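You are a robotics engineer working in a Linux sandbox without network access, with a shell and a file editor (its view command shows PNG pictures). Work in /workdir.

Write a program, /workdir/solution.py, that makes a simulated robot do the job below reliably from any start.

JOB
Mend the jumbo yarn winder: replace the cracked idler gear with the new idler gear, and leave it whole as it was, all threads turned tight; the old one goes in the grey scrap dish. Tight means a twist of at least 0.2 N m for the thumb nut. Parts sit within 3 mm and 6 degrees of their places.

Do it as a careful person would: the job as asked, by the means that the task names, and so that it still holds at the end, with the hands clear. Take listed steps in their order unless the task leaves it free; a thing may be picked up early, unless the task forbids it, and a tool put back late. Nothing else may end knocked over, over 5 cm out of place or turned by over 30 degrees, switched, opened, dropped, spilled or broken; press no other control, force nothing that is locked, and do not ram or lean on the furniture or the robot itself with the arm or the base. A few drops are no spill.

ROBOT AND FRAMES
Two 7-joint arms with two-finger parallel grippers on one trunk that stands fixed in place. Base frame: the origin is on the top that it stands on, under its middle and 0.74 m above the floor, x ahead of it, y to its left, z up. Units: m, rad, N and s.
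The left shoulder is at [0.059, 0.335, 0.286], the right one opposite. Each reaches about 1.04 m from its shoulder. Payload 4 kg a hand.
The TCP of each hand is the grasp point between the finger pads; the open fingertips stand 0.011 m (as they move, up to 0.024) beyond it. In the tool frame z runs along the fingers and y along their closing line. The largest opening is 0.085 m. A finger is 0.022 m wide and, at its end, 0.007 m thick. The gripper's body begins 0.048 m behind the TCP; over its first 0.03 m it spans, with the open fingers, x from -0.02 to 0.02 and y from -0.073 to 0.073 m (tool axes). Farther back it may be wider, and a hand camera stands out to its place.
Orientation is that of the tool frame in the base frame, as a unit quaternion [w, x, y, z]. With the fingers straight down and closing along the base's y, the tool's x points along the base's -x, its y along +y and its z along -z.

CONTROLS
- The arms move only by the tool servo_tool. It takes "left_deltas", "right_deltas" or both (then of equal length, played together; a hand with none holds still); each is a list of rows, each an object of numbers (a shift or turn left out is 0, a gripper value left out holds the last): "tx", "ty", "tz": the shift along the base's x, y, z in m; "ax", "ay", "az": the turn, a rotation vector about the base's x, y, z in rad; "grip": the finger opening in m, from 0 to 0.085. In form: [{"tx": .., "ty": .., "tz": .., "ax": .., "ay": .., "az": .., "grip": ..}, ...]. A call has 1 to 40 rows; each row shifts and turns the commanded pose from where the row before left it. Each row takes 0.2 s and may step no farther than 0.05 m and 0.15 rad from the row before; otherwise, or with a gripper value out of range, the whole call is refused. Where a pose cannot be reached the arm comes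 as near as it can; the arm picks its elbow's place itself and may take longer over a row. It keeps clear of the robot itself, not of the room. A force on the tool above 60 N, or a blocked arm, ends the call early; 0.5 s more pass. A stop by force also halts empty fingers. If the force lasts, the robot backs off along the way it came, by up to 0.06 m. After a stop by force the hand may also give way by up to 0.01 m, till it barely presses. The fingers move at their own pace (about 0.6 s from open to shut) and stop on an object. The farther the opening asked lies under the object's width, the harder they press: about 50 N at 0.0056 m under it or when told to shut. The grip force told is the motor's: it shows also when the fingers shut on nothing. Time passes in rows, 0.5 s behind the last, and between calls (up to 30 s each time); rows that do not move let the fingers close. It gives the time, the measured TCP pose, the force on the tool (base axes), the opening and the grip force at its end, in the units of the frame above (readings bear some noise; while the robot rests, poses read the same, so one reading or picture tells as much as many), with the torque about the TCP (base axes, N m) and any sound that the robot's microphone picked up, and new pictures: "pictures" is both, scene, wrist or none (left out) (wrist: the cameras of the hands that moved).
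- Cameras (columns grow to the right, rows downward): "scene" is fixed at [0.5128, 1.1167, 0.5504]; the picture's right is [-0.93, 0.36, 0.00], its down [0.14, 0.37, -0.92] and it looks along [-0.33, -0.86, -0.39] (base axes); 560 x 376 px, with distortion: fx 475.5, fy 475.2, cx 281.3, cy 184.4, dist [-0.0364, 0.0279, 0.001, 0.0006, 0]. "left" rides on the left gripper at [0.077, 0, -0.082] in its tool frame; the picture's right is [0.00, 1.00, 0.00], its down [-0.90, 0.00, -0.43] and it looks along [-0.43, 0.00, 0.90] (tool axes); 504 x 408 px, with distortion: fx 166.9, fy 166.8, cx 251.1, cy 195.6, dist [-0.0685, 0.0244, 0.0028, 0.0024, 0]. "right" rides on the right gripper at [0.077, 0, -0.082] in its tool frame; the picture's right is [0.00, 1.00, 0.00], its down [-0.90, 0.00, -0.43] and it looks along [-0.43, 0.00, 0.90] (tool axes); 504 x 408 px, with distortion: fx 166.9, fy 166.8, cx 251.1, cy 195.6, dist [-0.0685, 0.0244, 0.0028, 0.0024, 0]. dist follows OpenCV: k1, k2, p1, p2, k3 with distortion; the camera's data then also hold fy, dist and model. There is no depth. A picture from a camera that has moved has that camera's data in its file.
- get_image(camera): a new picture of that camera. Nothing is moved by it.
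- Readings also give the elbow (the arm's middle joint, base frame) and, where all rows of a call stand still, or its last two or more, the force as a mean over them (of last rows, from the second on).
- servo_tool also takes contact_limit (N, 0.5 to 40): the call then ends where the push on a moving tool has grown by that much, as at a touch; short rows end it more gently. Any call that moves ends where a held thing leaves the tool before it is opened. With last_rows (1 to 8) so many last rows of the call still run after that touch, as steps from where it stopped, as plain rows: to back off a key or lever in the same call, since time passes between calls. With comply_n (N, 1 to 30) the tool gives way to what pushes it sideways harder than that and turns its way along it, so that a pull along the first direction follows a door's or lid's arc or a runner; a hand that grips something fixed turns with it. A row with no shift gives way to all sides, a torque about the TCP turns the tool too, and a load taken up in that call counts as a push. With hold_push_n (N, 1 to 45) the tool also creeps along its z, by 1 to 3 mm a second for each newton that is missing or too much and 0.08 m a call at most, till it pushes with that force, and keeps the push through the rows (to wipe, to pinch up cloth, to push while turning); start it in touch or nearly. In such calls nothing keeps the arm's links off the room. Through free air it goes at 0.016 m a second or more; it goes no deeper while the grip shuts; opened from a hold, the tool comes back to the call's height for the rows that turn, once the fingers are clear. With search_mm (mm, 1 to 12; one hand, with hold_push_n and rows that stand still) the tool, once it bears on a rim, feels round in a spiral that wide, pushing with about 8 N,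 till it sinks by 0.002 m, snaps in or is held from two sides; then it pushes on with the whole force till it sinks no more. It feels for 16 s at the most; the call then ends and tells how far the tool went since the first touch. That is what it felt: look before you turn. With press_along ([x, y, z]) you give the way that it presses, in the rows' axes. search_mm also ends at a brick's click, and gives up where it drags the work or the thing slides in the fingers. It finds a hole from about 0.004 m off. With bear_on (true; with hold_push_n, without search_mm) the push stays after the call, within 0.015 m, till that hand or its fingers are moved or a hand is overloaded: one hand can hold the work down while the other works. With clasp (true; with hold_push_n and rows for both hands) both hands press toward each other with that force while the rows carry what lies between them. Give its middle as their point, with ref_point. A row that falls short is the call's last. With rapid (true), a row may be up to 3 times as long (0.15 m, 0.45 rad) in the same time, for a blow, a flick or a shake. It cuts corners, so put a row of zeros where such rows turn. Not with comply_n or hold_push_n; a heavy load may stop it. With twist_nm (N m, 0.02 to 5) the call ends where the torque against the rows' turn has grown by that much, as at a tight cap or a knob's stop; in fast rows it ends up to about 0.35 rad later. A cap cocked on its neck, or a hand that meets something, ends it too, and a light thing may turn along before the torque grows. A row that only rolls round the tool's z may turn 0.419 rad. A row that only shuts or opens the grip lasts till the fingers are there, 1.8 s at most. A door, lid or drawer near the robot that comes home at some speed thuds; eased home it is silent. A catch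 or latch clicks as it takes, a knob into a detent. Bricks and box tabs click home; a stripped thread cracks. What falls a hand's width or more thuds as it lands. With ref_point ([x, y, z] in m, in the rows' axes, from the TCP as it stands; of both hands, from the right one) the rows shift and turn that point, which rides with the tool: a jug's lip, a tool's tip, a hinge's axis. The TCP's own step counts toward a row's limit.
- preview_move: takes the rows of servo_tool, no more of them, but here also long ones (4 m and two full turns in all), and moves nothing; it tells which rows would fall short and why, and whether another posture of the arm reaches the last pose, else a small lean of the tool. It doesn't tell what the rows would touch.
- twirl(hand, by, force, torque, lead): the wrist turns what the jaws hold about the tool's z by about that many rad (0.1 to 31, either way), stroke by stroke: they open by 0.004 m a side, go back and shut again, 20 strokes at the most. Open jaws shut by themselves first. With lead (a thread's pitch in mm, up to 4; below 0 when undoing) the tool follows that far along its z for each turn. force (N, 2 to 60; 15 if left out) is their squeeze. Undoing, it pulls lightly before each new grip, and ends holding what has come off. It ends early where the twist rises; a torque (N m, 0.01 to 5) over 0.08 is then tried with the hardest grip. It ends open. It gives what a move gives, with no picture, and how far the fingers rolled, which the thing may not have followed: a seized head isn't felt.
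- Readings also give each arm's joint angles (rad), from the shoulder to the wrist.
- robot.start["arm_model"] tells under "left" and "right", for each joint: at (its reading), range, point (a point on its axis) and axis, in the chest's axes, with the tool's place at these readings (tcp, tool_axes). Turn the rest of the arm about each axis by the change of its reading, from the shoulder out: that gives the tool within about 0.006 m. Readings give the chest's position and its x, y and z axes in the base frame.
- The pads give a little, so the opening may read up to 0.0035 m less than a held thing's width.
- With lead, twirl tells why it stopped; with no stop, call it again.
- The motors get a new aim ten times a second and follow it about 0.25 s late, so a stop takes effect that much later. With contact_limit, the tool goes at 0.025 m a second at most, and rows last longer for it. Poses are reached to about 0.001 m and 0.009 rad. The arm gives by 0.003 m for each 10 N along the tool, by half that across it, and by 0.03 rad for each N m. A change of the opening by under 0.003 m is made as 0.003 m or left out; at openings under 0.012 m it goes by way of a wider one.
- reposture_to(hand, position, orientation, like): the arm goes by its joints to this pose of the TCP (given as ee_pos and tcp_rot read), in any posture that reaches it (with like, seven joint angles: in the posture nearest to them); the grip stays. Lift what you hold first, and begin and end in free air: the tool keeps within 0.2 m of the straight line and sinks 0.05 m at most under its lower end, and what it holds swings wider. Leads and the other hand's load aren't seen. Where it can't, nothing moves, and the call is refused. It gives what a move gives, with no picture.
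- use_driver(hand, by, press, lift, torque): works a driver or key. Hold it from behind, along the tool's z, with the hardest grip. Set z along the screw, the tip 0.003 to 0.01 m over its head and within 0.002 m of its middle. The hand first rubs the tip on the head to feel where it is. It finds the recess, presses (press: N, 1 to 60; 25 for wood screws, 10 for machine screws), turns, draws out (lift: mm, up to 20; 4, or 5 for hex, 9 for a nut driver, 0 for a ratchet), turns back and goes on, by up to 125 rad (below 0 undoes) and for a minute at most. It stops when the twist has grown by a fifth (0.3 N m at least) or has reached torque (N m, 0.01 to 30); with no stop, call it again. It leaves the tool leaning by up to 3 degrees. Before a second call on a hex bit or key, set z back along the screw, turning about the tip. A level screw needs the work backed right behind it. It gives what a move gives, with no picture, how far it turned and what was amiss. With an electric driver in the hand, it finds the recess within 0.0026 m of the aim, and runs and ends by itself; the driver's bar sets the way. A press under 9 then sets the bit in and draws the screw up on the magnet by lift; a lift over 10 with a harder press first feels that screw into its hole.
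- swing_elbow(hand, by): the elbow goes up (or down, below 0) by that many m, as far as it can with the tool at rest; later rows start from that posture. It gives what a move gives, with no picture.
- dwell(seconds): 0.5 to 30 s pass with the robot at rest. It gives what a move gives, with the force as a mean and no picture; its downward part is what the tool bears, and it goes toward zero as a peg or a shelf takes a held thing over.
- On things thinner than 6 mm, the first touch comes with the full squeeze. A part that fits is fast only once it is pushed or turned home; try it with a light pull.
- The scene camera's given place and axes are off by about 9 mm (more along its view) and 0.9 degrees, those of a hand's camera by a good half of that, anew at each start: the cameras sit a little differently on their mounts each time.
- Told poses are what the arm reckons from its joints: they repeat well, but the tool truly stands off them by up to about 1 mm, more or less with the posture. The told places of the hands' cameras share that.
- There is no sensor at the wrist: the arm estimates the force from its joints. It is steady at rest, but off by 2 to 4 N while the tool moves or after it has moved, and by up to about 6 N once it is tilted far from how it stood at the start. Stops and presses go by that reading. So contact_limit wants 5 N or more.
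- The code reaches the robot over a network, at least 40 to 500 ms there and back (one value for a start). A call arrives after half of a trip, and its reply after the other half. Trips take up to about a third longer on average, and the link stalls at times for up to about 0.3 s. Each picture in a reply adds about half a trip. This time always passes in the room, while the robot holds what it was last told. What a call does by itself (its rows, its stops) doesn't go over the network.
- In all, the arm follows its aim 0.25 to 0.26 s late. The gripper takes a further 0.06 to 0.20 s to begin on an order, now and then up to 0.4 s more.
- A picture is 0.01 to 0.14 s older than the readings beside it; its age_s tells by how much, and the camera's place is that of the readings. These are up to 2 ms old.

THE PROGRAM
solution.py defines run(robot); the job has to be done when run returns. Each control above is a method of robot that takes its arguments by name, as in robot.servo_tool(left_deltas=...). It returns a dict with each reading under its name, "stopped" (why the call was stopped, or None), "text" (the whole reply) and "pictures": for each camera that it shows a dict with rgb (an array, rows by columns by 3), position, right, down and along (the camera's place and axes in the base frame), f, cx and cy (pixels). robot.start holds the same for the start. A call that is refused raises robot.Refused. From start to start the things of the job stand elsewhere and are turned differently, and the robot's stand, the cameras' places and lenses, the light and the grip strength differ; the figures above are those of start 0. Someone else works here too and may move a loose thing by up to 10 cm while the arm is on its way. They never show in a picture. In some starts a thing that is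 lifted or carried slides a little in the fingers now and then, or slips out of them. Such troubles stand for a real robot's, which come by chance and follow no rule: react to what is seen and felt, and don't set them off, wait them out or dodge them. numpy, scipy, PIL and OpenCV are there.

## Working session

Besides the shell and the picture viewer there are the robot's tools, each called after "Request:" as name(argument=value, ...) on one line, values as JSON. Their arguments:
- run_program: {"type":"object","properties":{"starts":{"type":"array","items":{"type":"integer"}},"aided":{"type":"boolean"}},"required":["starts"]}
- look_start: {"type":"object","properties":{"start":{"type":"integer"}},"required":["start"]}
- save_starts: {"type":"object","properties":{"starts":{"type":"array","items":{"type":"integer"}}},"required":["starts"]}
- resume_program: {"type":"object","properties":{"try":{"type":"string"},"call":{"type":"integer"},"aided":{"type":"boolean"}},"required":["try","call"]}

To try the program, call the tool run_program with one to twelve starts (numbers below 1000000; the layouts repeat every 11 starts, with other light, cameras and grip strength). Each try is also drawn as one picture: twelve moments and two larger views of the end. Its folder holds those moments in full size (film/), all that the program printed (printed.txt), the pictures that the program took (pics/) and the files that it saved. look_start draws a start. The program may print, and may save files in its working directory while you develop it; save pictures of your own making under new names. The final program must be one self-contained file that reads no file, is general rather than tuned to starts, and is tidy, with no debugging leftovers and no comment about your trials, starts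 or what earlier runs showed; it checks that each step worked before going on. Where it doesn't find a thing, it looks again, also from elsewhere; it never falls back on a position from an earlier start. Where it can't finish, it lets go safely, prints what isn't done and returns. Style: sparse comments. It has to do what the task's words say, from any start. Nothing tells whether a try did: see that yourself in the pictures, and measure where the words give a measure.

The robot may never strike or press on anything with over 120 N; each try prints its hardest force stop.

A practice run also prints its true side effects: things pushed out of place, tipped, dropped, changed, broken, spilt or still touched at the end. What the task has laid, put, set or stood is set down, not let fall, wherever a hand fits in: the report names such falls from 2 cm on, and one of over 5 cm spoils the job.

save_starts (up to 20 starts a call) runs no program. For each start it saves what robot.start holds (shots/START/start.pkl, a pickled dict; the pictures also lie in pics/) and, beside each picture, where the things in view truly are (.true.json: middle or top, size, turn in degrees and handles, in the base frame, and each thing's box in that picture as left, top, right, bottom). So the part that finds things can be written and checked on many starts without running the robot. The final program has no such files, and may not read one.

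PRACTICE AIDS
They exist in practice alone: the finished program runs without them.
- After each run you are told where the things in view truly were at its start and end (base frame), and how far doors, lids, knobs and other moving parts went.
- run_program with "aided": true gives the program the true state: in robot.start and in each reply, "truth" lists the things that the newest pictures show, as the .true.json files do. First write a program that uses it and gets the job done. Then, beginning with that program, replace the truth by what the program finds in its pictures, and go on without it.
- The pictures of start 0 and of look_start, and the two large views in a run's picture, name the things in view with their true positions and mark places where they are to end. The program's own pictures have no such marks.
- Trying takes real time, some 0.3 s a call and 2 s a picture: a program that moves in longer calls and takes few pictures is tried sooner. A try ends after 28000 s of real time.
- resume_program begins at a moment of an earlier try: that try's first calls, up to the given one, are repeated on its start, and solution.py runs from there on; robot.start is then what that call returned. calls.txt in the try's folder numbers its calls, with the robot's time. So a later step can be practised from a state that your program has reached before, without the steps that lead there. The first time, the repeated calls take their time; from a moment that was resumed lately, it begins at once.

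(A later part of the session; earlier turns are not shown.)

```bash
cd /workdir && cat src/c_vision.py
```

```text
# ---------------------------------------------------------------- pictures

def sample(image, uv, how=cv2.INTER_LINEAR):
    uv = np.asarray(uv, np.float32)
    rows = uv.reshape(-1, uv.shape[-2], 2)
    return cv2.remap(image, rows, None, how).reshape(uv.shape[:-1] + image.shape[2:])


class View:
    """A picture with its camera; mount is the shared correction of where that camera sits."""

    def __init__(self, picture, mount, blockers=()):
        axes = np.stack([picture['right'], picture['down'], picture['along']], 1)
        self.told = pose(picture['position'], Rotation.from_matrix(axes).as_rotvec())
        self.mount, self.blockers = mount, list(blockers)
        self.focal = np.array([picture['f'], picture['fy']])
        self.centre = np.array([picture['cx'], picture['cy']])
        self.dist = picture['dist']
        rgb = cv2.GaussianBlur(picture['rgb'].astype(np.float32), (0, 0), 0.7)
        self.size = np.array(rgb.shape[1::-1])
        r, g, b = cv2.split(rgb)
        light = (r + g + b) / 3
        bands = cv2.merge([light, 2 * (r - g), 1.5 * (b - g)])
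        level = cv2.GaussianBlur(light, (0, 0), 3)[..., None] + 40
        self.slopes = [cv2.Scharr(bands, -1, dx, 1 - dx) / 32 / level for dx in (1, 0)]
        log = np.log(rgb + 4)
        tone = np.dstack([log[..., 0] - log[..., 1], log[..., 2] - log[..., 1], log[..., 1]])
        green = (np.abs(tone[..., :2] - PAINTS['table'][0][:2]) < 0.13).all(-1)
        if green.sum() > 1000:
            tone += np.float32(PAINTS['table'][0] - np.median(tone[green], 0))
        self.tone = tone
        odds = {name: np.exp(-0.5 * (((tone - mean) / spread) ** 2).sum(-1)) / np.sqrt(np.prod(spread))
                for name, (mean, spread) in PAINTS.items()}
        total = sum(odds.values()) + 0.1
        self.paint = {name: np.float32(o / total) for name, o in odds.items()}
        self.hollow = np.clip((1 - (light + 2) / (np.float32(cv2.medianBlur(np.uint8(light), 11)) + 2)) / 0.3, 0, 1)

    def camera(self, nudge=np.zeros(6)):
        return self.told @ pose(*np.split(self.mount + nudge, 2))

    def project(self, points, camera=None):
        p = apply(inv(self.camera() if camera is None else camera), points)
        x, y = np.moveaxis(np.clip(p[..., :2] / np.maximum(p[..., 2:], 1e-3), -9, 9), -1, 0)
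        k1, k2, p1, p2, k3 = self.dist
        r = x * x + y * y
        gain = 1 + r * (k1 + r * (k2 + r * k3))
        return np.stack([x * gain + 2 * p1 * x * y + p2 * (r + 2 * x * x),
                         y * gain + p1 * (r + 2 * y * y) + 2 * p2 * x * y], -1) * self.focal + self.centre

    def sees(self, points, others=(), margin=0.001):
        eye, uv = self.camera()[:3, 3], self.project(points)
        clear = ((uv > 4) & (uv < self.size - 5)).all(-1)
        for thing in self.blockers + list(others):
            back = inv(thing.T)
            hit, enter = thing.shape.crossings(apply(back, eye), apply(back, points[clear]), margin)
            clear[clear] = ~(hit & (enter < 1)).any(1)
        return clear

    def single_out(self, paint, things):
        """Mark as 'new' what neither the table nor these things explain, and let that stand for the paint."""
        solids = [(apply(thing.T, points), own) for thing in things for points, own in thing.shape.solids]
        names, back = ['table', *sorted({own for _, own in solids})], inv(self.camera())
        drawn = np.zeros(self.tone.shape[:2], np.uint8)
        for points, own in sorted(solids, key=lambda solid: solid[0][:, 2].max()):
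            if (apply(back, points)[:, 2] > 0.01).all():
                cv2.fillConvexPoly(drawn, cv2.convexHull(self.project(points).astype(np.int32)), names.index(own))
        known, alike = np.zeros((2, *drawn.shape), np.float32)
        for k in np.unique(drawn):
            near = cv2.dilate(np.uint8(drawn == k), np.ones((5, 5)))
            off = (((self.tone - np.median(self.tone[drawn == k], 0)) / (0.2, 0.3, 1.0)) ** 2).sum(-1)
            usual = {'table': self.paint['table'], 'plain': 1}.get(names[k], np.clip(1.5 - off / 2, 0, 1))
            known = np.maximum(known, np.float32(near * usual))
            if names[k] == paint:
                alike = near * self.paint[paint]
        self.paint['new'], self.paint[paint] = 1 - known, np.maximum(1 - known, alike)

    def outline(self, shape, T, others=(), spacing=2.5):
        """The rim points of a shape that should show as edges: points (its frame), normals (picture), paints."""
        eye = self.camera()[:3, 3]
        pixel = norm(T[:3, 3] - eye) / self.focal[0]
        points, out, owner = shape.silhouette(apply(inv(T), eye), spacing * pixel)
        world, paints = apply(T, points), shape.paints[owner]
        keep = self.sees(world) & (paints != 'plain')
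        for other, place in [(shape, T)] + [(t.shape, t.T) for t in others]:
            back, k = inv(place), np.flatnonzero(keep)
            hit, enter = other.crossings(apply(back, eye), apply(back, world[k]), 0.0008)
            hides = (1 - enter) * norm(world[k] - eye, axis=1)[:, None] > 0.002
            if place is T:
                hides |= shape.paints == paints[k, None]
                hides[np.arange(len(k)), owner[k]] = False
            keep[k] = ~(hit & hides).any(1)
        points, out, world = points[keep], out[keep] @ T[:3, :3].T, world[keep]
        uv = self.project(world)
        along = unit(self.project(world + 1e-4 * np.cross(out, unit(world - eye))) - uv)
        normal = along[:, ::-1] * (1, -1)
        normal *= np.sign(((self.project(world + 1e-4 * out) - uv) * normal).sum(1))[:, None]
        return points, normal, paints[keep]

    def edges(self, uv, normal, paints, gap=2.0):
        """At uv (..., n, 2): the slope across each rim, and how far its paint lies inside and not outside."""
        slope = sum(sample(s, uv, cv2.INTER_CUBIC) * normal[:, k, None] for k, s in enumerate(self.slopes))
        step = np.zeros(uv.shape[:-1])
        for name in set(paints):
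            k = paints == name
            inside, outside = (sample(self.paint[name], uv[..., k, :] + s * normal[k]) for s in (-gap, gap))
            step[..., k] = inside - outside
        return norm(slope, axis=-1), step

    def match(self, thing, others, reach):
        points, normal, paints = self.outline(thing.shape, thing.T, others)
        if len(points) < 5:
            return None
        uv = self.project(apply(thing.T, points))
        offsets = np.arange(-reach - 0.5, reach + 0.6, 0.5)
        slope, step = self.edges(uv + offsets[:, None, None] * normal, normal, paints)
        peak = (slope[1:-1] >= slope[:-2]) & (slope[1:-1] > slope[2:])
        worth = (slope / (slope + 0.04) * (0.3 + 0.7 * np.maximum(step, 0)))[1:-1] * peak
        best = (worth * np.exp(-0.5 * (offsets[1:-1, None] / reach) ** 2)).argmax(0)
        k = np.arange(len(points))
        a, b, c = (slope[best + j, k] for j in range(3))
        offset = offsets[best + 1] + 0.25 * np.clip((a - c) / np.minimum(a - 2 * b + c, -1e-9), -1, 1)
        return points, uv + offset[:, None] * normal, normal, worth[best, k]


def fit(things, views, slack, others=(), reaches=(4, 3, 2, 1.5), frame=None, calibrate=False):
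    """Move things as one (and the camera's mount) till their rims lie on edges; gives the share of rim that does.

    slack is how far they are expected to be off, along and about the axes of frame."""
    frame = things[0].T if frame is None else frame
    local = [inv(frame) @ thing.T for thing in things]
    slack = np.r_[slack, MOUNT_SLACK * calibrate]
    free, x, share = np.flatnonzero(slack), np.zeros(12), 0.0
    mount = views[0].mount

    def misses(x):
        T = frame @ pose(x[:3], x[3:6])
        return np.concatenate([((view.project(apply(T @ own, points), view.camera(x[6:])) - edge) * normal).sum(1)
                               for view, own, points, edge, normal, _ in found])

    for reach in reaches:
        found = [(view, own, *match) for view in views for thing, own in zip(things, local)
                 if (match := view.match(thing, [t for t in (*things, *others) if t is not thing], reach))]
        if not found:
            return 0.0
        worth = np.concatenate([match[-1] for match in found])
        slopes = np.stack([(misses(x + 1e-5 * np.eye(12)[k]) - misses(x)) / 1e-5 for k in free], 1)
        for scale in (1.0, 0.6, 0.4, 0.3):
            miss = misses(x)
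            weight = worth / (1 + (miss / (scale * reach)) ** 2) ** 2
            prior = (x + np.r_[np.zeros(6), mount])[free] / slack[free] ** 2
            x[free] -= np.linalg.solve(slopes.T * weight @ slopes + np.diag(slack[free] ** -2),
                                       slopes.T @ (weight * miss) + prior)
        share = np.mean(np.minimum(worth / 0.3, 1) * (np.abs(misses(x)) < 1))
        for thing, own in zip(things, local):
            thing.T = frame @ pose(x[:3], x[3:6]) @ own
        mount += x[6:]
        x[6:] = 0
    return share


def cells(x0, x1, y0, y1, pitch):
    return np.stack(np.meshgrid(np.arange(x0, x1, pitch), np.arange(y0, y1, pitch), [0.0], indexing='ij'), -1)[:, :, 0]


def painted(views, paint, points, others=()):
    """Per view and point: how much the picture shows that paint there, or nan where it doesn't show the point."""
    line = points.reshape(-1, 3)
    maps = [np.where(view.sees(line, others).reshape(points.shape[:2]),
                     sample(view.paint[paint], view.project(points)), np.nan) for view in views]
    return np.array(maps)


def patches(views, paint, radius, heights, centre, span, others=()):
    """The places at these heights where a patch of that paint and size is seen, the plainest first."""
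    pitch = max(radius / 5, 0.004)
    grid, worths = cells(centre[0] - span, centre[0] + span, centre[1] - span, centre[1] + span, pitch), []
    for height in heights:
        maps = painted(views, paint, grid + height * UP, others)
        mean = np.nansum(maps, 0) / (np.isfinite(maps).sum(0) + 0.5)
        worths.append(np.subtract(*(cv2.GaussianBlur(mean, (0, 0), blur * radius / pitch) for blur in (0.6, 1.5))))
    worth, grid[..., 2] = np.max(worths, 0), np.array(heights)[np.argmax(worths, 0)]
    peaks = (worth >= cv2.dilate(worth, np.ones((7, 7)))) & (worth > 0.02)
    return grid[peaks][np.argsort(-worth[peaks])]


def ranked(shape, views, guesses, shifts, others, gap):
    """Each guessed pose at its best shift, with how well its rims match there; the best first."""
    found = []
    for T in guesses:
        total, count = np.zeros(len(shifts)), 10.0
        for view in views:
            points, normal, paints = view.outline(shape, T, others, spacing=1.5 * gap)
            if len(points) > 4:
                uv = view.project(apply(T, points) + shifts[:, None])
                slope, step = view.edges(uv, normal, paints, gap)
                total += (0.7 * step + 0.3 * slope / (slope + 0.04)).sum(1)
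                count += len(points)
        found.append((total.max() / count, pose(shifts[total.argmax()]) @ T))
    return sorted(found, key=lambda option: -option[0])


def search(shape, views, guesses, others=(), span=0.012, gap=2.0):
    """The best of the guessed poses, each shifted about on the table, and how well its rims match."""
    shifts = cells(-span, span * 1.01, -span, span * 1.01, span / 4).reshape(-1, 3)
    return best_of([(0.0, None), *ranked(shape, views, guesses, shifts, others, gap)])


def turns(spot, folds, step, rest=np.eye(4)):
    return [flat(*spot[:2], 0, yaw) @ rest for yaw in np.arange(0, 2 * np.pi / folds - 1e-6, step)]


def cube(span, count):
    return np.stack(np.meshgrid(*[np.linspace(-span, span, count)] * 3), -1).reshape(-1, 3)


def tumbles(count):
    """Turns spread evenly over all the ways to lie."""
    k = np.arange(count) + 0.5
    angles = np.stack([2.399963 * k, np.arccos(1 - 2 * k / count), 2.602581 * k], 1)
    return [pose(turn=turn) for turn in Rotation.from_euler('ZYZ', angles).as_rotvec()]


def likeness(part, views, others):
    """What speaks for a part's pose besides its rims: it shows there, rests on something, and its bore is dark."""
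    points = apply(part.T, part.cloud)
    gap = min(points[:, 2].min(), *(thing.shape.distance(apply(inv(thing.T), points)) for thing in others))
    shown = painted(views, part.paint, points[None], others)
    dark = []
    for view in views if part.folds > 1 else ():
        for z, out in ((0.0, -0.002), (part.height, 0.002)):
            if view.sees(apply(part.T, [(0, 0, z + out)]), [part, *others])[0]:
                dark += list(sample(view.hollow, view.project(apply(part.T, [(0, 0, z)]))))
    is_twin = any(norm(thing.centre() - part.centre()) < 0.01 for thing in others if thing.shape is part.shape)
    return (0.15 * np.mean(dark or 0) - 30 * max(0, abs(gap) - 0.0015) - is_twin
            - max(0, 0.65 - np.nansum(shown) / (np.isfinite(shown).sum() + 0.2 * len(points))))


def any_pose(part, views, spot, others):
    """The pose, however tilted, in which a part near that spot suits the pictures best, after how well it does."""
    def about(point, turns):
        return [pose(point) @ T @ pose(-part.middle) for T in turns]

    def refined(guesses, slack=ANY_WAY, bonus=0.0):
        trial = part.at(ranked(part.shape, views, guesses, cube(gap * pixel, 5), (), 2.0)[0][1])
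        share = fit([trial], views, slack, others, (gap + 1, gap, 3, 2, 1.5), trial.T @ pose(part.middle))
        return share + likeness(trial, views, others) + bonus, trial.T

    pixel = np.mean([norm(spot - view.told[:3, 3]) / view.focal[0] for view in views])
    gap, axis = max(2.0, part.size / 10 / pixel), part.waists[0][0]
    spins = [axis @ T @ inv(axis) for T in turns((0, 0), part.folds, 1 / part.folds if part.is_round else 7)]
    over = axis @ UPSIDE_DOWN @ inv(axis)
    guesses = about(spot, tumbles(200 if part.is_round else 800))
    starts = ranked(part.rough, views, guesses, cube(0.004 + 0.35 * part.size, 7), (), gap)[:8]
    best = best_of(refined([T @ spin for spin in spins]) for _, T in starts)
    levels = [about(apply(best[1], part.middle), turns((0, 0), part.folds, part.fine_turn, side))
              for side in (np.eye(4), UPSIDE_DOWN)]
    score, T = best_of([best, refined([best[1] @ over @ spin for spin in spins]),
                        *(refined(guesses, LEVEL, 0.1) for guesses in levels)])
    return score, T @ over if not part.is_round and tilt_of(T) > np.pi / 2 else T
```

```bash
cd /workdir && cat src/d_arm.py
```

```text
# ---------------------------------------------------------------- the arm

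WRIST = np.array([0, 0, -0.3095])
UPPER_ARM, FOREARM, NEAREST, FARTHEST = 0.421, 0.314, 0.245, 0.715
OPEN = 0.085


def upright(x, y, z, yaw):
    """The tool pointing down, with its camera toward yaw."""
    return flat(x, y, z, yaw) @ UPSIDE_DOWN


def raised(T, height):
    return pose(height * UP) @ T


def turned(T, turn, point):
    return pose(point, turn) @ pose(-np.asarray(point)) @ T


def tool_yaw(T):
    return np.arctan2(T[0, 1], -T[1, 1])


def lean_of(T):
    return np.arccos(np.clip(-T[2, 2], -1, 1))


class Arm:
    def __init__(self, robot, hand):
        self.robot, self.hand = robot, hand
        start, model = robot.start, robot.start['arm_model'][hand]
        self.shoulder = np.array(model['point'][1]) @ start['chest axes'] + start['chest position']
        self.roll_sign = -np.sign(np.dot(model['axis'][6], model['tool_axes'][2]))
        self.swing_sign = np.sign(model['axis'][0][2])
        self.mount = np.zeros(6)
        self.read(start)
        self.first_view = View(start['pictures'][hand], self.mount, [Thing('hand', gripper(self.opening), self.T)])
        self.camera_to_tool = inv(self.first_view.told) @ self.T

    def read(self, reply, aim=None):
        """Take in a reply. The commanded pose isn't told, so it is tracked from the rows and the readings."""
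        turn = Rotation.from_quat(np.roll(reply[self.hand + '_tcp_rot'], -1)).as_rotvec()
        self.T = pose(reply[self.hand + '_ee_pos'], turn)
        self.opening = reply[self.hand + '_gripper_width']
        self.joints = np.array(reply[self.hand + '_joint angles'])
        self.elbow, self.torque = reply[self.hand + '_elbow'], reply[self.hand + '_wrist_torque'][2]
        self.stopped = reply.get('stopped')
        if aim is None or self.stopped or apart(self.T, aim) > 0.0015:
            self.aim, self.trust = self.T, 0.5
        else:
            off = inv(aim) @ self.T
            self.aim = aim @ pose(self.trust * off[:3, 3], self.trust * rotvec(off))
            self.trust = max(0.25, self.trust / (1 + self.trust))

    def move(self, *targets, step=0.03, turn=0.14, grip=None, **options):
        """Go straight through the target poses; false if the move was stopped or fell short."""
        rows, aims, at = [], [], self.aim
        for target in targets:
            shift, spin = target[:3, 3] - at[:3, 3], rotvec(target @ inv(at))
            count = int(max(1, np.ceil(norm(shift) / step), np.ceil(norm(spin) / turn)))
            for k in range(1, count + 1):
                rows.append(dict(zip(('tx', 'ty', 'tz', 'ax', 'ay', 'az'), (np.r_[shift, spin] / count).tolist())))
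                aims.append(turned(pose(shift * k / count) @ at, spin * k / count, at[:3, 3] + shift * k / count))
            at = target
        if grip is not None:
            rows[0]['grip'] = float(grip)
        for k in range(0, len(rows), 40):
            aim = aims[k:k + 40][-1]
            self.read(self.robot.servo_tool(**{self.hand + '_deltas': rows[k:k + 40]}, **options), aim)
            if self.stopped or apart(self.T, aim) > 0.01:
                return False
        return True

    def grip(self, opening):
        self.read(self.robot.servo_tool(**{self.hand + '_deltas': [{'grip': float(opening)}]}), self.aim)

    def roll(self, angle, advance=0.0, step=0.4, **options):
        """Turn about the tool's z, anticlockwise from above, and rise by advance."""
        count = int(np.ceil(abs(angle) / step))
        return self.move(*[self.aim @ flat(z=-advance * k / count, yaw=-angle * k / count)
                           for k in range(1, count + 1)], turn=0.41, **options)

    def rolling_torque(self):
        """The mean torque about the vertical while the tool rolls on clockwise."""
        torques = []
        for _ in range(6):
            self.roll(-0.06)
            torques.append(self.torque)
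        return np.mean(torques[1:])

    def twirl(self, **options):
        self.read(self.robot.twirl(hand=self.hand, **options))

    def wound_up(self):
        """Whether the shoulder or the wrist has flipped over, so that its joints stand the long way round."""
        first, _, third, _, fifth = np.abs(self.joints[:5])
        return first + third > 3.5 or first > 2.9 or fifth > 2.3

    def unwind(self):
        like = self.joints * (0, 0, 0, 1, 0, 1, 0)
        like[[0, 6]] = self.swing_sign * self.bearing(self.T[:3, 3]), self.roll_sign * self.twist(self.T)
        orientation = np.roll(Rotation.from_matrix(self.T[:3, :3]).as_quat(), 1)
        with suppress(self.robot.Refused):
            self.read(self.robot.reposture_to(hand=self.hand, position=self.T[:3, 3].tolist(),
                                              orientation=orientation.tolist(), like=like.tolist()))

    def keep_elbow_up(self):
        if self.elbow[2] < 0.52:
            with suppress(self.robot.Refused):
                self.read(self.robot.swing_elbow(hand=self.hand, by=0.25), self.aim)

    def look(self):
        view = View(self.robot.get_image(camera=self.hand)['pictures'][self.hand], self.mount)
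        view.tool = view.told @ self.camera_to_tool
        view.blockers.append(Thing('hand', gripper(self.opening), view.tool))
        return view

    def bearing(self, point):
        return np.arctan2(point[..., 1] - self.shoulder[1], point[..., 0] - self.shoulder[0])

    def twist(self, T):
        """How far the wrist is rolled from the middle of its range at that pose."""
        return wrap(tool_yaw(T) - self.bearing(T[:3, 3]))

    def twist_now(self):
        about = 1.2 * self.roll_sign * self.joints[6]
        return about + wrap(self.twist(self.aim) - about)

    def works_at(self, point):
        out = norm((point - self.shoulder)[:2])
        return 0.15 < out < 0.8 and abs(self.bearing(point)) < 2.2 and norm(point[:2]) > 0.25

    def fold(self, wrists):
        """How far the wrist has to rise from these places for the arm to fold that far."""
        wrists = wrists - self.shoulder
        return np.sqrt(np.maximum(NEAREST ** 2 - norm(wrists[..., :2], axis=-1) ** 2, 0)) - wrists[..., 2]

    def reaches(self, T):
        return NEAREST <= norm(apply(T, WRIST) - self.shoulder) <= FARTHEST

    def strain(self, T):
        """How near a leaning tool brings the wrist to its limits or to being straight; 0 while it is well clear."""
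        if not self.reaches(T):
            return np.inf
        wrist = apply(T, WRIST)
        far = norm(wrist - self.shoulder)
        dip = (np.arccos((far ** 2 + FOREARM ** 2 - UPPER_ARM ** 2) / (2 * far * FOREARM))
               - np.arcsin((wrist - self.shoulder)[2] / far))
        forearm = upright(0, 0, 0, self.bearing(wrist) + np.pi) @ pose(turn=(0, dip - np.pi / 2, 0))
        swing, bend, roll = Rotation.from_matrix((inv(forearm) @ T @ flat(yaw=np.pi))[:3, :3]).as_euler('ZYZ')
        over = np.maximum([abs(swing) - 1.5, abs(bend - 1.15) - 0.65, abs(roll) - 2.5], 0)
        return 25 * lean_of(T) * (over ** 2).sum() + 20 * max(0, abs(self.twist(T)) - 2.65)

    def leaned(self, T, pivot):
        """T, leaned about pivot toward or away from the shoulder no more than it takes to be in reach."""
        axis = heading(self.bearing(pivot) + np.pi / 2)
        for angle in sorted(np.radians(np.arange(-45, 45, 0.5)), key=abs):
            if self.reaches(leaning := turned(T, angle * axis, pivot)):
                return leaning
        raise Failed('a place is out of reach')

    def turn_to(self, goal):
        """The tool's turn on the way to goal that keeps the wrist within its range."""
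        return self.twist(goal) + self.bearing(goal[:3, 3]) - self.twist_now() - self.bearing(self.aim[:3, 3])

    def direct(self, goal):
        """A track of (turn, x, y) to goal that only skirts the shoulder."""
        points = np.linspace(self.aim[:3, 3], goal[:3, 3]) - self.shoulder
        out = norm(points[:, :2], axis=1)
        points = points * np.maximum(1, min(out[0], out[-1], 0.3) / out)[:, None] + self.shoulder
        swing = self.bearing(points) - self.bearing(points[0])
        return np.c_[swing + np.linspace(0, self.turn_to(goal) - swing[-1]), points[:, :2]]

    def route(self, goal, track=None):
        """Evenly spaced poses from here to goal, along a track."""
        track = self.direct(goal) if track is None else track
        first, last = (np.r_[T[2, 3], rotvec(inv(upright(0, 0, 0, tool_yaw(T))) @ T)] for T in (self.aim, goal))
        run = np.r_[0, np.cumsum(np.abs(np.diff(track, axis=0) / (0.12, 0.018, 0.018)).max(1))] + 1e-9
        poses = []
        for share in np.linspace(0, 1, int(run[-1] + norm((last - first)[1:]) / 0.2) + 2):
            turn, x, y = (np.interp(share * run[-1], run, values) for values in track.T)
            z, *lean = first + share * (last - first)
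            poses.append(upright(x, y, z, tool_yaw(self.aim) + turn) @ pose(turn=lean))
        return poses


# ---------------------------------------------------------------- the table

class Bench:
    """Where the table is bare, and how high the things on it stand."""

    PITCH, CORNER, STEP, TALLEST = 0.005, np.array([-0.5, -1.1]), 0.02, 0.28

    def __init__(self):
        self.grid = cells(self.CORNER[0], 1.2, self.CORNER[1], 1.1, self.PITCH)
        self.top = np.zeros(self.grid.shape[:2], bool)
        self.clutter = np.zeros(self.grid.shape[:2], np.float32)
        self.see_through = np.zeros((round(self.TALLEST / self.STEP), *self.top.shape), int)

    def index(self, points, cell_map):
        size = np.array(cell_map.shape)
        k = (points[..., :2] - self.CORNER) / self.PITCH * size / self.top.shape
        return tuple(np.moveaxis(np.clip(k.round().astype(int), 0, size - 1), -1, 0))

    def grown(self, cell_map, margin):
        size = 2 * round(margin / self.PITCH * len(cell_map) / len(self.top)) + 1
        return cv2.dilate(np.float32(cell_map), cv2.getStructuringElement(cv2.MORPH_ELLIPSE, (size, size)))

    def heights(self, things, zoom=1):
        tops = np.zeros(zoom * np.array(self.top.shape), np.float32)
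        for thing in things:
            faces = np.split(thing.shape.planes @ inv(thing.T), thing.shape.first[1:])
            for (points, _), planes in zip(thing.shape.solids, faces):
                points, roofs = apply(thing.T, points), planes[planes[:, 2] > 0.3]
                rim = np.stack(self.index(points, tops), 1).astype(np.int32)
                window = np.zeros(np.ptp(rim, axis=0)[::-1] + 1, np.uint8)
                under = np.argwhere(cv2.fillConvexPoly(window, cv2.convexHull(rim - rim.min(0)), 1).T) + rim.min(0)
                levels = -((under * self.PITCH / zoom + self.CORNER) @ roofs[:, :2].T + roofs[:, 3]) / roofs[:, 2]
                k = tuple(under.T)
                tops[k] = np.maximum(tops[k], levels.min(1, initial=points[:, 2].max()))
        return tops

    def survey(self, views, things):
        """What is neither table nor one of the things is clutter, as high as no picture sees the table through it."""
        for level, count in enumerate(self.see_through):
            count += (painted(views, 'table', self.grid + level * self.STEP * UP) > 0.5).sum(0)
        known = self.grown(self.heights(things) > 0, 0.015) > 0
        bare = cv2.morphologyEx(np.uint8(self.see_through[0] >= 2), cv2.MORPH_OPEN, np.ones((3, 3)))
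        labels = cv2.connectedComponents(np.uint8(bare | known))[1]
        joined_up = labels == labels[self.index(things[0].T[:3, 3], labels)]
        rim = cv2.convexHull(np.argwhere(joined_up & (bare > 0))[:, ::-1].astype(np.int32))
        self.top = cv2.fillConvexPoly(np.zeros_like(bare), rim, 1) > 0
        strange = cv2.morphologyEx(np.uint8(self.top & ~joined_up), cv2.MORPH_OPEN, np.ones((5, 5))) > 0
        self.clutter[:] = 0.01 * strange
        for level, count in enumerate(self.see_through[1:], 2):
            self.clutter[strange & (count == 0)] = level * self.STEP

    def terrain(self, things, margin, zoom=1):
        clutter = np.kron(self.grown(self.clutter, max(margin, 0.015)), np.ones((zoom, zoom), np.float32))
        return np.maximum(self.grown(self.heights(things, zoom), margin), clutter)

    def clearance(self, terrain, points, table=True):
        below = terrain[self.index(points, terrain)]
        return np.min(points[:, 2] - below, where=table | (below > 0), initial=1.0)

    def is_top(self, point):
        return self.top[self.index(point, self.top)]

    def is_bare(self, view, spot, radius, others):
        """Whether a picture shows only table about a spot."""
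        near = self.grid[norm(self.grid - spot, axis=-1) < radius]
        return (painted([view], 'table', near[None], others) < 0.2).sum() < 20

    def avoid(self, spot, radius):
        self.clutter = np.maximum(self.clutter, np.float32(0.03) * (norm(self.grid - spot, axis=-1) < radius))

    def room(self, blocked):
        return cv2.distanceTransform(np.uint8(~blocked), cv2.DIST_L2, 5) * self.PITCH


class Ways:
    """The best ways to carry a load from where it is: short, low over the table, and away from its edges."""

    PITCH, HALF = np.array([0.3, 0.015, 0.015]), np.array([18, 36, 36])  # in turn, x and y

    def __init__(self, arm, bench, things, load, hand):
        self.arm, self.start = arm, np.r_[0, arm.aim[:2, 3]]
        size = 2 * self.HALF + 1
        self.nodes = self.start + self.PITCH * (np.moveaxis(np.indices(size), 0, -1) - self.HALF)
        places, terrain = self.nodes[0][..., [1, 2, 0]] * (1, 1, 0), bench.terrain(things, 0.025)
        ground, edges = (cell_map[bench.index(places, cell_map)] for cell_map in (terrain, bench.room(~bench.top)))
        grounded = pose(-np.r_[self.start[1:], apply(arm.aim, load)[:, 2].min()]) @ arm.aim
        body, lifts, barred = apply(grounded, np.vstack([load, hand])), [], []
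        for turn in self.nodes[:, 0, 0, 0]:
            points = apply(flat(yaw=turn), body[body[:, 2].argsort()])
            columns, lowest = np.unique((points[:, :2] / self.PITCH[1:]).round().astype(int), True, axis=0)
            needs = [np.roll(ground, -column, (0, 1)) - z for column, z in zip(columns, points[lowest, 2])]
            wrists = places + apply(flat(yaw=turn) @ grounded, WRIST)
            twists = arm.twist_now() + turn + arm.bearing(arm.aim[:3, 3]) - arm.bearing(places)
            lifts.append(np.max(needs + [arm.fold(wrists)], 0))
            barred.append((np.abs(twists) > 2.75) | (norm(wrists - arm.shoulder, axis=-1) > FARTHEST))
        risks = (0.02 + np.array(lifts) + 0.5 * np.maximum(0.1 - edges, 0) + barred).ravel()
        index = np.arange(risks.size).reshape(size)
        steps = np.array([(1, 0, 0), (0, 1, 0), (0, 0, 1), (0, 1, 1), (0, 1, -1)])
        tails = np.tile(index[:-1, :-1, 1:-1].reshape(-1, 1), len(steps))
        heads = tails + steps @ (size[1] * size[2], size[2], 1)
        rows = norm(steps * (2, 0.75, 0.75), axis=1) + np.abs(risks[tails] - risks[heads]) / 0.04
        graph = csr_matrix(((rows * (risks[tails] + risks[heads]) / 2).ravel(), (tails.ravel(), heads.ravel())),
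                           (risks.size,) * 2)
        self.prices, self.before = dijkstra(graph, False, risks.size // 2, return_predecessors=True)

    def node(self, turn, points):
        cell = (np.stack(np.broadcast_arrays(turn, points[..., 0], points[..., 1]), -1) - self.start) / self.PITCH
        return np.ravel_multi_index(np.moveaxis(cell.round().astype(int) + self.HALF, -1, 0), 2 * self.HALF + 1, 'clip')

    def price(self, goal):
        return self.prices[self.node(self.arm.turn_to(goal), goal[:3, 3])]

    def track(self, goal):
        end = np.r_[self.arm.turn_to(goal), goal[:2, 3]]
        trail = [self.node(end[0], end[1:])]
        while self.before[trail[0]] >= 0:
            trail.insert(0, self.before[trail[0]])
        track = np.vstack([self.start, self.nodes.reshape(-1, 3)[trail[1:-1]], end])
        for _ in range(3):
            track[1:-1] = (track[:-2] + 2 * track[1:-1] + track[2:]) / 4
        return track
```

```bash
cd /workdir && sed -n 1,380p src/e_job.py
```

```text
# ---------------------------------------------------------------- the job

HIGH, HOVER = 0.31, 0.065
STROKE, THREAD_PITCH, TIGHT = 5.0, 0.001, 0.22
ADVANCE = THREAD_PITCH * STROKE / (2 * np.pi)
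ON_TABLE, ON_SEAT = (0.01, 0.01, 0.0005, 0, 0, 0.2), (0.0006, 0.0006, 0.0005, 0, 0, 0.2)
PADS = flat(z=0.015)
ASIDE = [(0, 0, 0), (0, 0, 0), (1, 0, 0), (-1, 0, 0), (0, 1, 0), (0, -1, 0)]
LANDING_TILTS = np.radians(np.outer((0, 3, 6, 9, 12, 15, 90, 95, 100, 105, 170, 180), (1, -1))).ravel()


def waist_grasps(part, waist, width):
    """Tool poses in a part's frame that close across a waist from above, with how well the pads cover it."""
    up, line = part.T[2, :3], np.linspace(-0.004, 0.004, 5)
    level = np.arctan2(*(up @ waist[:3, :3])[1::-1])
    for spin in level + np.arange(24) * np.pi / 12 if part.is_round else (0, np.pi):
        frame = waist @ flat(yaw=spin)
        x, y, z = up @ frame[:3, :3]
        for pitch in np.arctan2(x, z) + np.radians(np.arange(-55, 56, 5)) if abs(y) < 0.6 else ():
            G = frame @ pose(turn=(0, pitch, 0)) @ UPSIDE_DOWN
            for side, depth in product(np.linspace(-0.008, 0.008, 5), (0.0, 0.002, 0.004, 0.007, 0.012)):
                inside = np.minimum(0.011 - np.abs(line * np.sin(pitch) + side), depth + line * np.cos(pitch)).clip(0)
                yield G @ pose((side, 0, depth - fingertip(width))), np.mean(inside / (inside + 0.003))


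def landing(part, G, body):
    """The price and the pose of the best way to set a part down from the grasp G: upright, or else on its side."""
    spins = Rotation.from_rotvec(np.outer(LANDING_TILTS, G[:3, 1]))
    ups = spins.as_matrix()[:, 2]
    lows, leans = (part.cloud @ ups.T).min(0), np.arccos(np.clip(-ups @ G[:3, 2], -1, 1))
    prices = (np.abs(LANDING_TILTS) + 0.5 * leans ** 2 + 20 * np.maximum(leans - 1.05, 0)
              + 200 * np.maximum(lows + 0.001 - (apply(G, body) @ ups.T).min(0), 0))
    k = prices.argmin()
    return prices[k], pose((*-spins[k].apply(part.middle)[:2], -lows[k]), spins[k].as_rotvec())


class Job:
    def __init__(self, robot):
        self.robot = robot
        self.arms = [Arm(robot, hand) for hand in ('left', 'right')]
        self.first_views = [View(robot.start['pictures']['scene'], np.zeros(6))] + [a.first_view for a in self.arms]
        self.arm, self.bench = None, Bench()
        self.frame, self.dish = Thing('frame', FRAME), Thing('scrap dish', DISH, folds=4)
        self.crank, self.spindle = Thing('crank', CRANK, folds=30), Thing('spindle', SPINDLE, folds=10)
        self.head, self.nuts, self.bridge = winding_head(), [thumb_nut(seat) for seat in NUT_SEATS], gear_bridge()
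        self.old, self.new = idler_gear('cracked gear', 'yellow'), idler_gear('new gear', 'green')
        self.parts = [self.head, *self.nuts, self.bridge, self.old, self.new]
        for part in self.parts:
            part.seated = part is not self.new
        self.held, self.hold, self.width, self.slid = None, None, None, False
        self.lost, self.scrapped, self.tight = None, False, set()
        self.surveyed = self.measured = self.inspected = False

    def things(self, *but):
        return [thing for thing in (self.frame, self.crank, self.spindle, self.dish, *self.parts)
                if thing.T is not None and thing not in (self.lost, *but)]

    # ---- moving

    def move(self, *targets, **options):
        arrived = self.arm.move(*targets, **options)
        if self.held:
            self.held.T = self.arm.T @ self.hold
            if self.arm.opening < self.width - 0.008 or 'left the' in (self.arm.stopped or ''):
                self.lose(self.held)
        return arrived

    def lose(self, part):
        self.held, self.lost, part.seated = None, part, False
        raise Anew

    def lifts(self, poses, grip):
        """How far each tool pose has to rise to clear what stands there, and the arm's own fold."""
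        body = hand_cloud(max(self.arm.opening, grip or 0))
        if self.held:
            body = np.vstack([body, apply(self.hold, self.held.cloud)])
        terrain = self.bench.terrain(self.things(self.held), 0.015)
        clearances = np.array([self.bench.clearance(terrain, apply(T, body)) for T in poses])
        folds = self.arm.fold(np.array([apply(T, WRIST) for T in poses]))
        return np.maximum((0.012 if self.held else 0.025) - clearances, folds)

    def ways(self):
        load = apply(self.hold, self.held.cloud)
        return Ways(self.arm, self.bench, self.things(self.held), load, hand_cloud(self.width))

    def path(self, goal, grip):
        route = self.arm.route(goal, self.ways().track(goal) if self.held else None)
        levels, lifts = np.array([T[2, 3] for T in route]), self.lifts(route, grip)
        needed = levels + (lifts if self.held else np.maximum(lifts, 0))
        needed[[0, -1]] = np.maximum(needed, levels)[[0, -1]]
        steps = np.abs(np.subtract.outer(*[np.arange(len(route))] * 2))
        heights = (needed - 0.03 * np.maximum(steps - 1, 0)).max(1)
        poses = [raised(T, lift) for T, lift in zip(route, heights - levels)]
        return [self.arm.leaned(T, T[:3, 3]) for T in (poses[0], *poses, poses[-1])] + [goal]

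    def rise(self, height):
        poses = [raised(self.arm.aim, lift) for lift in np.linspace(0, max(0, height - self.arm.aim[2, 3]), 8)]
        self.move(*[self.arm.leaned(T, T[:3, 3]) for T in poses], step=0.045)

    def gets_to(self, goal, grip=None):
        """Go to goal over whatever stands in the way; false if the arm does not arrive."""
        for again in (False, True):
            if self.arm.wound_up() and (again or not self.held):
                self.rise(0.36)
                self.arm.unwind()
            poses = self.path(goal, grip)
            for k in range(0, len(poses), 14):
                arrived = self.move(*poses[k:k + 14], step=0.04, grip=grip)
                if self.arm.stopped:
                    break
                self.arm.keep_elbow_up()
            if arrived:
                return True
        return False

    def travel(self, goal, grip=None):
        if not self.gets_to(goal, grip):
            raise Failed('the arm does not get where it should')

    def ease(self, goal, step=0.004, limit=8):
        """A guarded move; gives by how much it ended short of goal."""
        self.move(goal, step=step, contact_limit=limit)
        return apart(self.arm.T, goal)

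    def let_go(self):
        self.held = None
        self.arm.grip(self.width + 0.012)
        self.move(raised(self.arm.aim, 0.02), raised(self.arm.aim, HOVER), step=0.01)

    # ---- finding things

    def look_down(self, point, height, twist=None, aside=0.04):
        """A picture with the camera that high and that far aside of point."""
        arm, grip = self.arm, None if self.held else OPEN
        yaw = arm.bearing(point) + (np.clip(arm.twist_now(), -2.4, 2.4) if twist is None else twist)
        T = upright(*(np.r_[point[:2], height] + (aside - 0.077) * heading(yaw)), yaw)
        T = raised(T, max(0, self.lifts([T], grip)[0]))
        self.gets_to(arm.leaned(T, T[:3, 3]), grip)
        return arm.look()

    def look_round(self, T, height, spread, aside=0.04):
        """Four pictures from all sides, and from places along the x of T."""
        first = np.sign(self.arm.twist_now()) or 1
        return [self.look_down(apply(T, (x * spread, 0, 0)), height, first * twist, aside)
                for x, twist in ((0, 2.35), (-1, 0.8), (1, -0.8), (0, -2.35))]

    def find_winder(self):
        views, best = self.first_views, (0.0, None)
        for bearing in (None, 0.0, 0.8, 1.5):
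            if bearing is not None:
                for arm in self.arms:
                    outward = bearing * np.sign(arm.shoulder[1])
                    arm.move(*arm.route(upright(*(arm.shoulder + 0.35 * heading(outward))[:2], 0.42, outward)))
                views = [arm.look() for arm in self.arms]
            for spot in patches(views, 'white', 0.055, [0.035], (0.3, 0), 0.9)[:12]:
                guesses = turns(spot, 1, np.pi / 18, inv(CRANK_SEAT))
                best = best_of([best, search(SKETCH, views, guesses, span=0.024, gap=4)])
            if best[0] > 0.35:
                break
        if best[0] < 0.2:
            raise Failed('the winder was not found')
        return best[1]

    def calibrate(self, views):
        """Fit the winder's place and the hand camera's mount together."""
        rigid = [self.frame, self.crank] + [part for part in (self.bridge, *self.nuts) if part.seated]
        riders = [self.spindle] + [part for part in self.parts if part.seated and part not in rigid]
        before = self.frame.T
        if fit(rigid, views, (0.01, 0.01, 0, 0, 0, 0.05), self.things(*rigid), calibrate=True) < 0.4:
            raise Failed('the winder does not look as it should')
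        for thing in riders:
            thing.T = self.frame.T @ inv(before) @ thing.T

    def phase(self, wheel, views):
        """Measure how a wheel is turned on its pin."""
        yaws = np.linspace(-np.pi, np.pi, max(8, 64 // wheel.folds), endpoint=False) / wheel.folds
        others = self.things(wheel)
        best = search(wheel.shape, views, [wheel.T @ flat(yaw=yaw) for yaw in yaws], others, span=0.001, gap=1.5)[1]
        if best is not None:
            trial = wheel.at(best)
            fit([trial], views, ON_SEAT, others, (2, 1.5, 1.5))
            wheel.T = wheel.T @ flat(yaw=yaw_of(inv(wheel.T) @ trial.T))

    def survey(self):
        guess = self.find_winder()
        self.arm, idle = sorted(self.arms, key=lambda arm: norm(guess[:3, 3] - arm.shoulder))
        outward = np.sign(idle.shoulder[1]) * np.pi / 3
        aside = (idle.shoulder + 0.3 * heading(outward))[:2]
        idle.move(*idle.route(upright(*aside, 0.45, outward + np.clip(idle.twist_now(), -2, 2))), step=0.045)
        self.bench.clutter[:] = Bench.TALLEST
        views = self.look_round(guess, HIGH, 0.08)
        nearby = [guess @ flat(yaw=yaw) for yaw in np.radians(np.arange(-12, 13, 3))]
        sketch = Thing('winder', SKETCH, search(SKETCH, views, nearby, span=0.024, gap=4)[1])
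        if sketch.T is None:
            raise Failed('the winder was not found')
        fit([sketch], views, (0.01, 0.01, 0, 0, 0, 0.05), reaches=(10, 8, 6, 4, 3), calibrate=True)
        self.frame.T, self.crank.T, self.spindle.T = sketch.T, sketch.T @ CRANK_SEAT, sketch.T @ SPINDLE_SEAT
        for part in (self.head, *self.nuts, self.bridge, self.old):
            part.T = sketch.T @ part.seat
        self.phase(self.crank, views)
        self.calibrate(views)
        for thing in (self.new, self.dish):
            self.spot(thing, views, guess[:3, 3], 0.6)
        self.bench.survey(views + self.first_views[1:], self.things())
        for thing in (self.new, self.dish):
            if thing.T is None:
                hints = patches(self.first_views, thing.paint, min(thing.radius, 0.05), [0.015], guess[:2, 3], 0.6,
                                self.things())[:3]
                self.bench.survey([self.hunt(thing, guess[:3, 3], hints)], self.things())
        self.note_head()
        self.surveyed = True

    def spot(self, thing, views, centre, span):
        """Find a thing that stands on the table within span of centre, in these pictures."""
        others = self.things(thing)
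        spots = patches(views, thing.paint, min(thing.radius, 0.05), [thing.height / 2], centre, span, others)[:4]
        guesses = [T for spot in (centre, *spots) for T in turns(spot, thing.folds, thing.fine_turn)]
        score, T = search(thing.shape, views, guesses, others)
        trial = thing.at(T)
        if score < 0.25 or fit([trial], views, ON_TABLE, others) < 0.5:
            return False
        thing.T = trial.T
        return True

    def lookouts(self, about, hints=()):
        """Places in reach to look from, ever farther from where a thing is expected."""
        ring = [about + far * heading(way) for far in (0.15, 0.3) for way in np.arange(4) * np.pi / 2]
        return [point for point in (*hints, about, *ring) if self.arm.works_at(point)]

    def hunt(self, thing, about, hints=()):
        """Look for a thing from above, from more places while it isn't found; gives the picture that shows it."""
        for k, point in enumerate(self.lookouts(about, hints)):
            view = self.look_down(point, 0.2, (0.0, 1.5, -1.5)[k % 3])
            if self.spot(thing, [view], point, 0.3):
                return view
        raise Failed(f'the {thing.name} was not found')

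    def locate(self, part):
        """Find a lost part, wherever and however it lies; gives close pictures of it."""
        def look_round(point, height, spread, aside):
            views = self.look_round(flat(*point[:2]), height, spread, aside)
            for view in views:
                view.single_out(part.paint, others)
            return views

        others, best = self.things(), (0.0, None, None)
        self.rise(0.25)
        for round_, point in enumerate(self.lookouts(part.centre())):
            views = look_round(point, 0.25, 0.04, 0.08)
            self.bench.survey(views, others)
            spots = patches(views, 'new', min(part.radius, 0.05), np.arange(0.01, 0.11, 0.015), point, 0.3)
            spots = [spot for spot in spots if self.bench.is_top(spot) and self.arm.works_at(spot)][:6]
            finds = [any_pose(part, views, spot, others) for spot in (*spots, np.r_[point[:2], 0.05])]
            for score, T in sorted(finds, key=lambda found: -found[0])[:2]:
                spot = apply(T, part.middle)
                if score > 0.4 and best[0] < 0.75:
                    close = look_round(spot, spot[2] + part.size + 0.07, 0.0, 0.11)
                    best = best_of([best, (*any_pose(part, close, spot, others), close)])
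            if best[0] > (0.62 if round_ else 0.7):
                part.T, self.lost = best[1], None
                self.bench.survey(best[2], self.things())
                return best[2]
        raise Failed(f'the {part.name} was not found')

    def look_over(self, point):
        """See a spot from over the tall clutter beside it, to learn how near that really comes."""
        offsets = (self.bench.grid - point)[self.bench.clutter > 0.1, :2]
        if len(near := offsets[norm(offsets, axis=1) < 0.14]):
            twist = wrap(np.arctan2(*near.mean(0)[::-1]) - self.arm.bearing(point))
            self.bench.survey([self.look_down(point, HIGH, np.clip(twist, -2.4, 2.4), 0.22)], self.things())

    def seen_at(self, thing, views):
        """The pose in which pictures show a thing, if that is about where it should be."""
        trial = thing.at(thing.T)
        slack, reaches = (ON_SEAT, (3, 2, 1.5)) if thing.seated else (ON_TABLE, (6, 4, 3, 2, 1.5))
        share = fit([trial], views, slack, self.things(thing), reaches, pose(thing.T[:3, 3]))
        return trial.T if share > 0.38 and apart(trial.T, thing.T) < (0.006 if share < 0.75 else 0.015) else None

    def is_there(self, thing, views):
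        if (T := self.seen_at(thing, views)) is not None:
            thing.T = T
        return T is not None

    def keep_track(self, view, but):
        """Note where the larger loose things are now, if a picture shows that they have been moved."""
        for thing in self.things(but, self.old, *self.nuts):
            if thing is self.dish or thing in self.parts and thing.stands():
                shown = view.sees(apply(thing.T, thing.shape.corners), self.things(thing)).mean() > 0.7
                if shown and self.seen_at(thing, [view]) is None:
                    self.spot(thing, [view], thing.T[:3, 3], 0.12)

    def confirm(self, part):
        """Look whether a loose part is where it should be."""
        view = self.arm.look()
        if not self.is_there(part, [view]) and not part.seated:
            self.lose(part)
        self.keep_track(view, part)

    def confirm_dish(self):
        """Look whether the dish is where it should be; if it isn't, find it."""
        view, before = self.arm.look(), self.dish.T
        if self.is_there(self.dish, [view]):
            return True
        if not self.spot(self.dish, [view], before[:3, 3], 0.15):
            self.hunt(self.dish, before[:3, 3])
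        return False

    def fit_held(self, view, hold, loose=False):
        """The held part's hold as fitted from a first guess, and the share of its rim that matches."""
        part = self.held
        trial, spin = part.at(view.tool @ hold), 0.1 if part.folds == 13 else 0.003
        slack = (0.004, 0.0007, 0.004, 0.005, 0.1, spin) if loose else (0.003, 0.0007, 0.0004, 0.003, 0.01, spin)
        share = fit([trial], [view], slack, self.things(part), (3, 2, 1.5, 1.5), view.tool @ PADS)
        return inv(view.tool) @ trial.T, share

    def sight(self):
        """Measure the held part in the fingers, and notice if it has slid there; gives the picture."""
        part, view, before = self.held, self.arm.look(), self.hold
        rim = view.outline(part.shape, view.tool @ before)[0]

        def drift(hold):
            now, then = (view.project(apply(view.tool @ T, rim)) for T in (hold, before))
            return norm(now - then, axis=1).mean()

        self.hold, share = self.fit_held(view, before)
        guesses = [view.tool @ PADS @ pose((0, 0, z), (0, pitch, 0)) @ inv(PADS) @ before
                   for z in np.arange(-0.003, 0.013, 0.003) for pitch in np.radians(np.arange(-24, 25, 6))]
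        guess = search(part.shape, [view], guesses, self.things(part), span=0.005, gap=1.5)[1]
        if guess is not None:
            hold, loose_share = self.fit_held(view, inv(view.tool) @ guess, loose=True)
            if loose_share > share + 0.15 and drift(hold) > 3:
                self.hold = hold
        self.slid |= drift(self.hold) > 1.4
        part.T = view.tool @ self.hold
        return view

    # ---- picking and placing

    def grasps(self, part):
        """The tool's poses in the part's frame, each side's from upright to ever more leaning."""
        for yaw in (np.pi, 0):
            yield [upright(*part.grasp, yaw) @ pose((0, 0, 0.024), (0, lean, 0)) @ flat(z=-0.024 - 0.011 * abs(lean))
                   for lean in sorted(np.radians(np.arange(-40, 41)), key=abs)]

    def suits_seat(self, part, G):
        if norm(G[:3, 3] - part.grasp) > 0.004 or lean_of(G) > (0.01 if part in self.nuts else 0.1):
            return False
        tool = self.frame.T @ part.seat @ G
        return part in self.nuts or (self.arm.reaches(tool) and abs(self.arm.twist(tool)) < 2.65)

    def plan_grasp(self, part, missed):
        """The best way to take a part: the tool's pose in the part's frame, and the width between the fingers."""
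        if not part.seated and (len(missed) > 1 or not part.stands()):
            return self.plan_rescue(part, missed)
        arm, body, options = self.arm, hand_cloud(part.width + 0.014), []
        terrains = [self.bench.terrain(self.things(part), margin) for margin in (0.005, 0.02)]
        for k in range(1 if part.seated else part.folds):
            T = part.T @ flat(yaw=2 * np.pi * k / part.folds)
            for side, leanings in enumerate(self.grasps(part)):
                usable = [G for G in leanings if arm.reaches(T @ G)]
                fitting = next((G for G in usable if self.suits_seat(part, G)), None)
                for G in usable[:1] if fitting is None else [fitting]:
                    twist = arm.twist(T @ G)
                    clearance, room = (self.bench.clearance(terrain, apply(T @ G, body), False) for terrain in terrains)
                    cost = (2 * (fitting is None) + 3 * lean_of(G) + 0.5 * side + 20 * max(0, abs(twist) - 2.65)
                            + 0.1 * abs(twist - 2.2 * (part in self.nuts)) - 5 * min(room, 0))
                    if part.seated or clearance > 0.002:
                        options.append((cost, T, G))
        if not options:
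            return self.plan_rescue(part, missed)
        _, part.T, G = min(options, key=lambda option: option[0])
        return G, part.width

    def plan_rescue(self, part, missed):
        """The grasp from which a part that lies anyhow can be set down most nearly upright, unlike those missed."""
        terrain, options = self.bench.terrain(self.things(), 0.0025, zoom=4), []
        for waist, width in part.waists:
            body = hand_cloud(width + 0.014) + (fingertip(width) - fingertip(width + 0.014)) * UP
```

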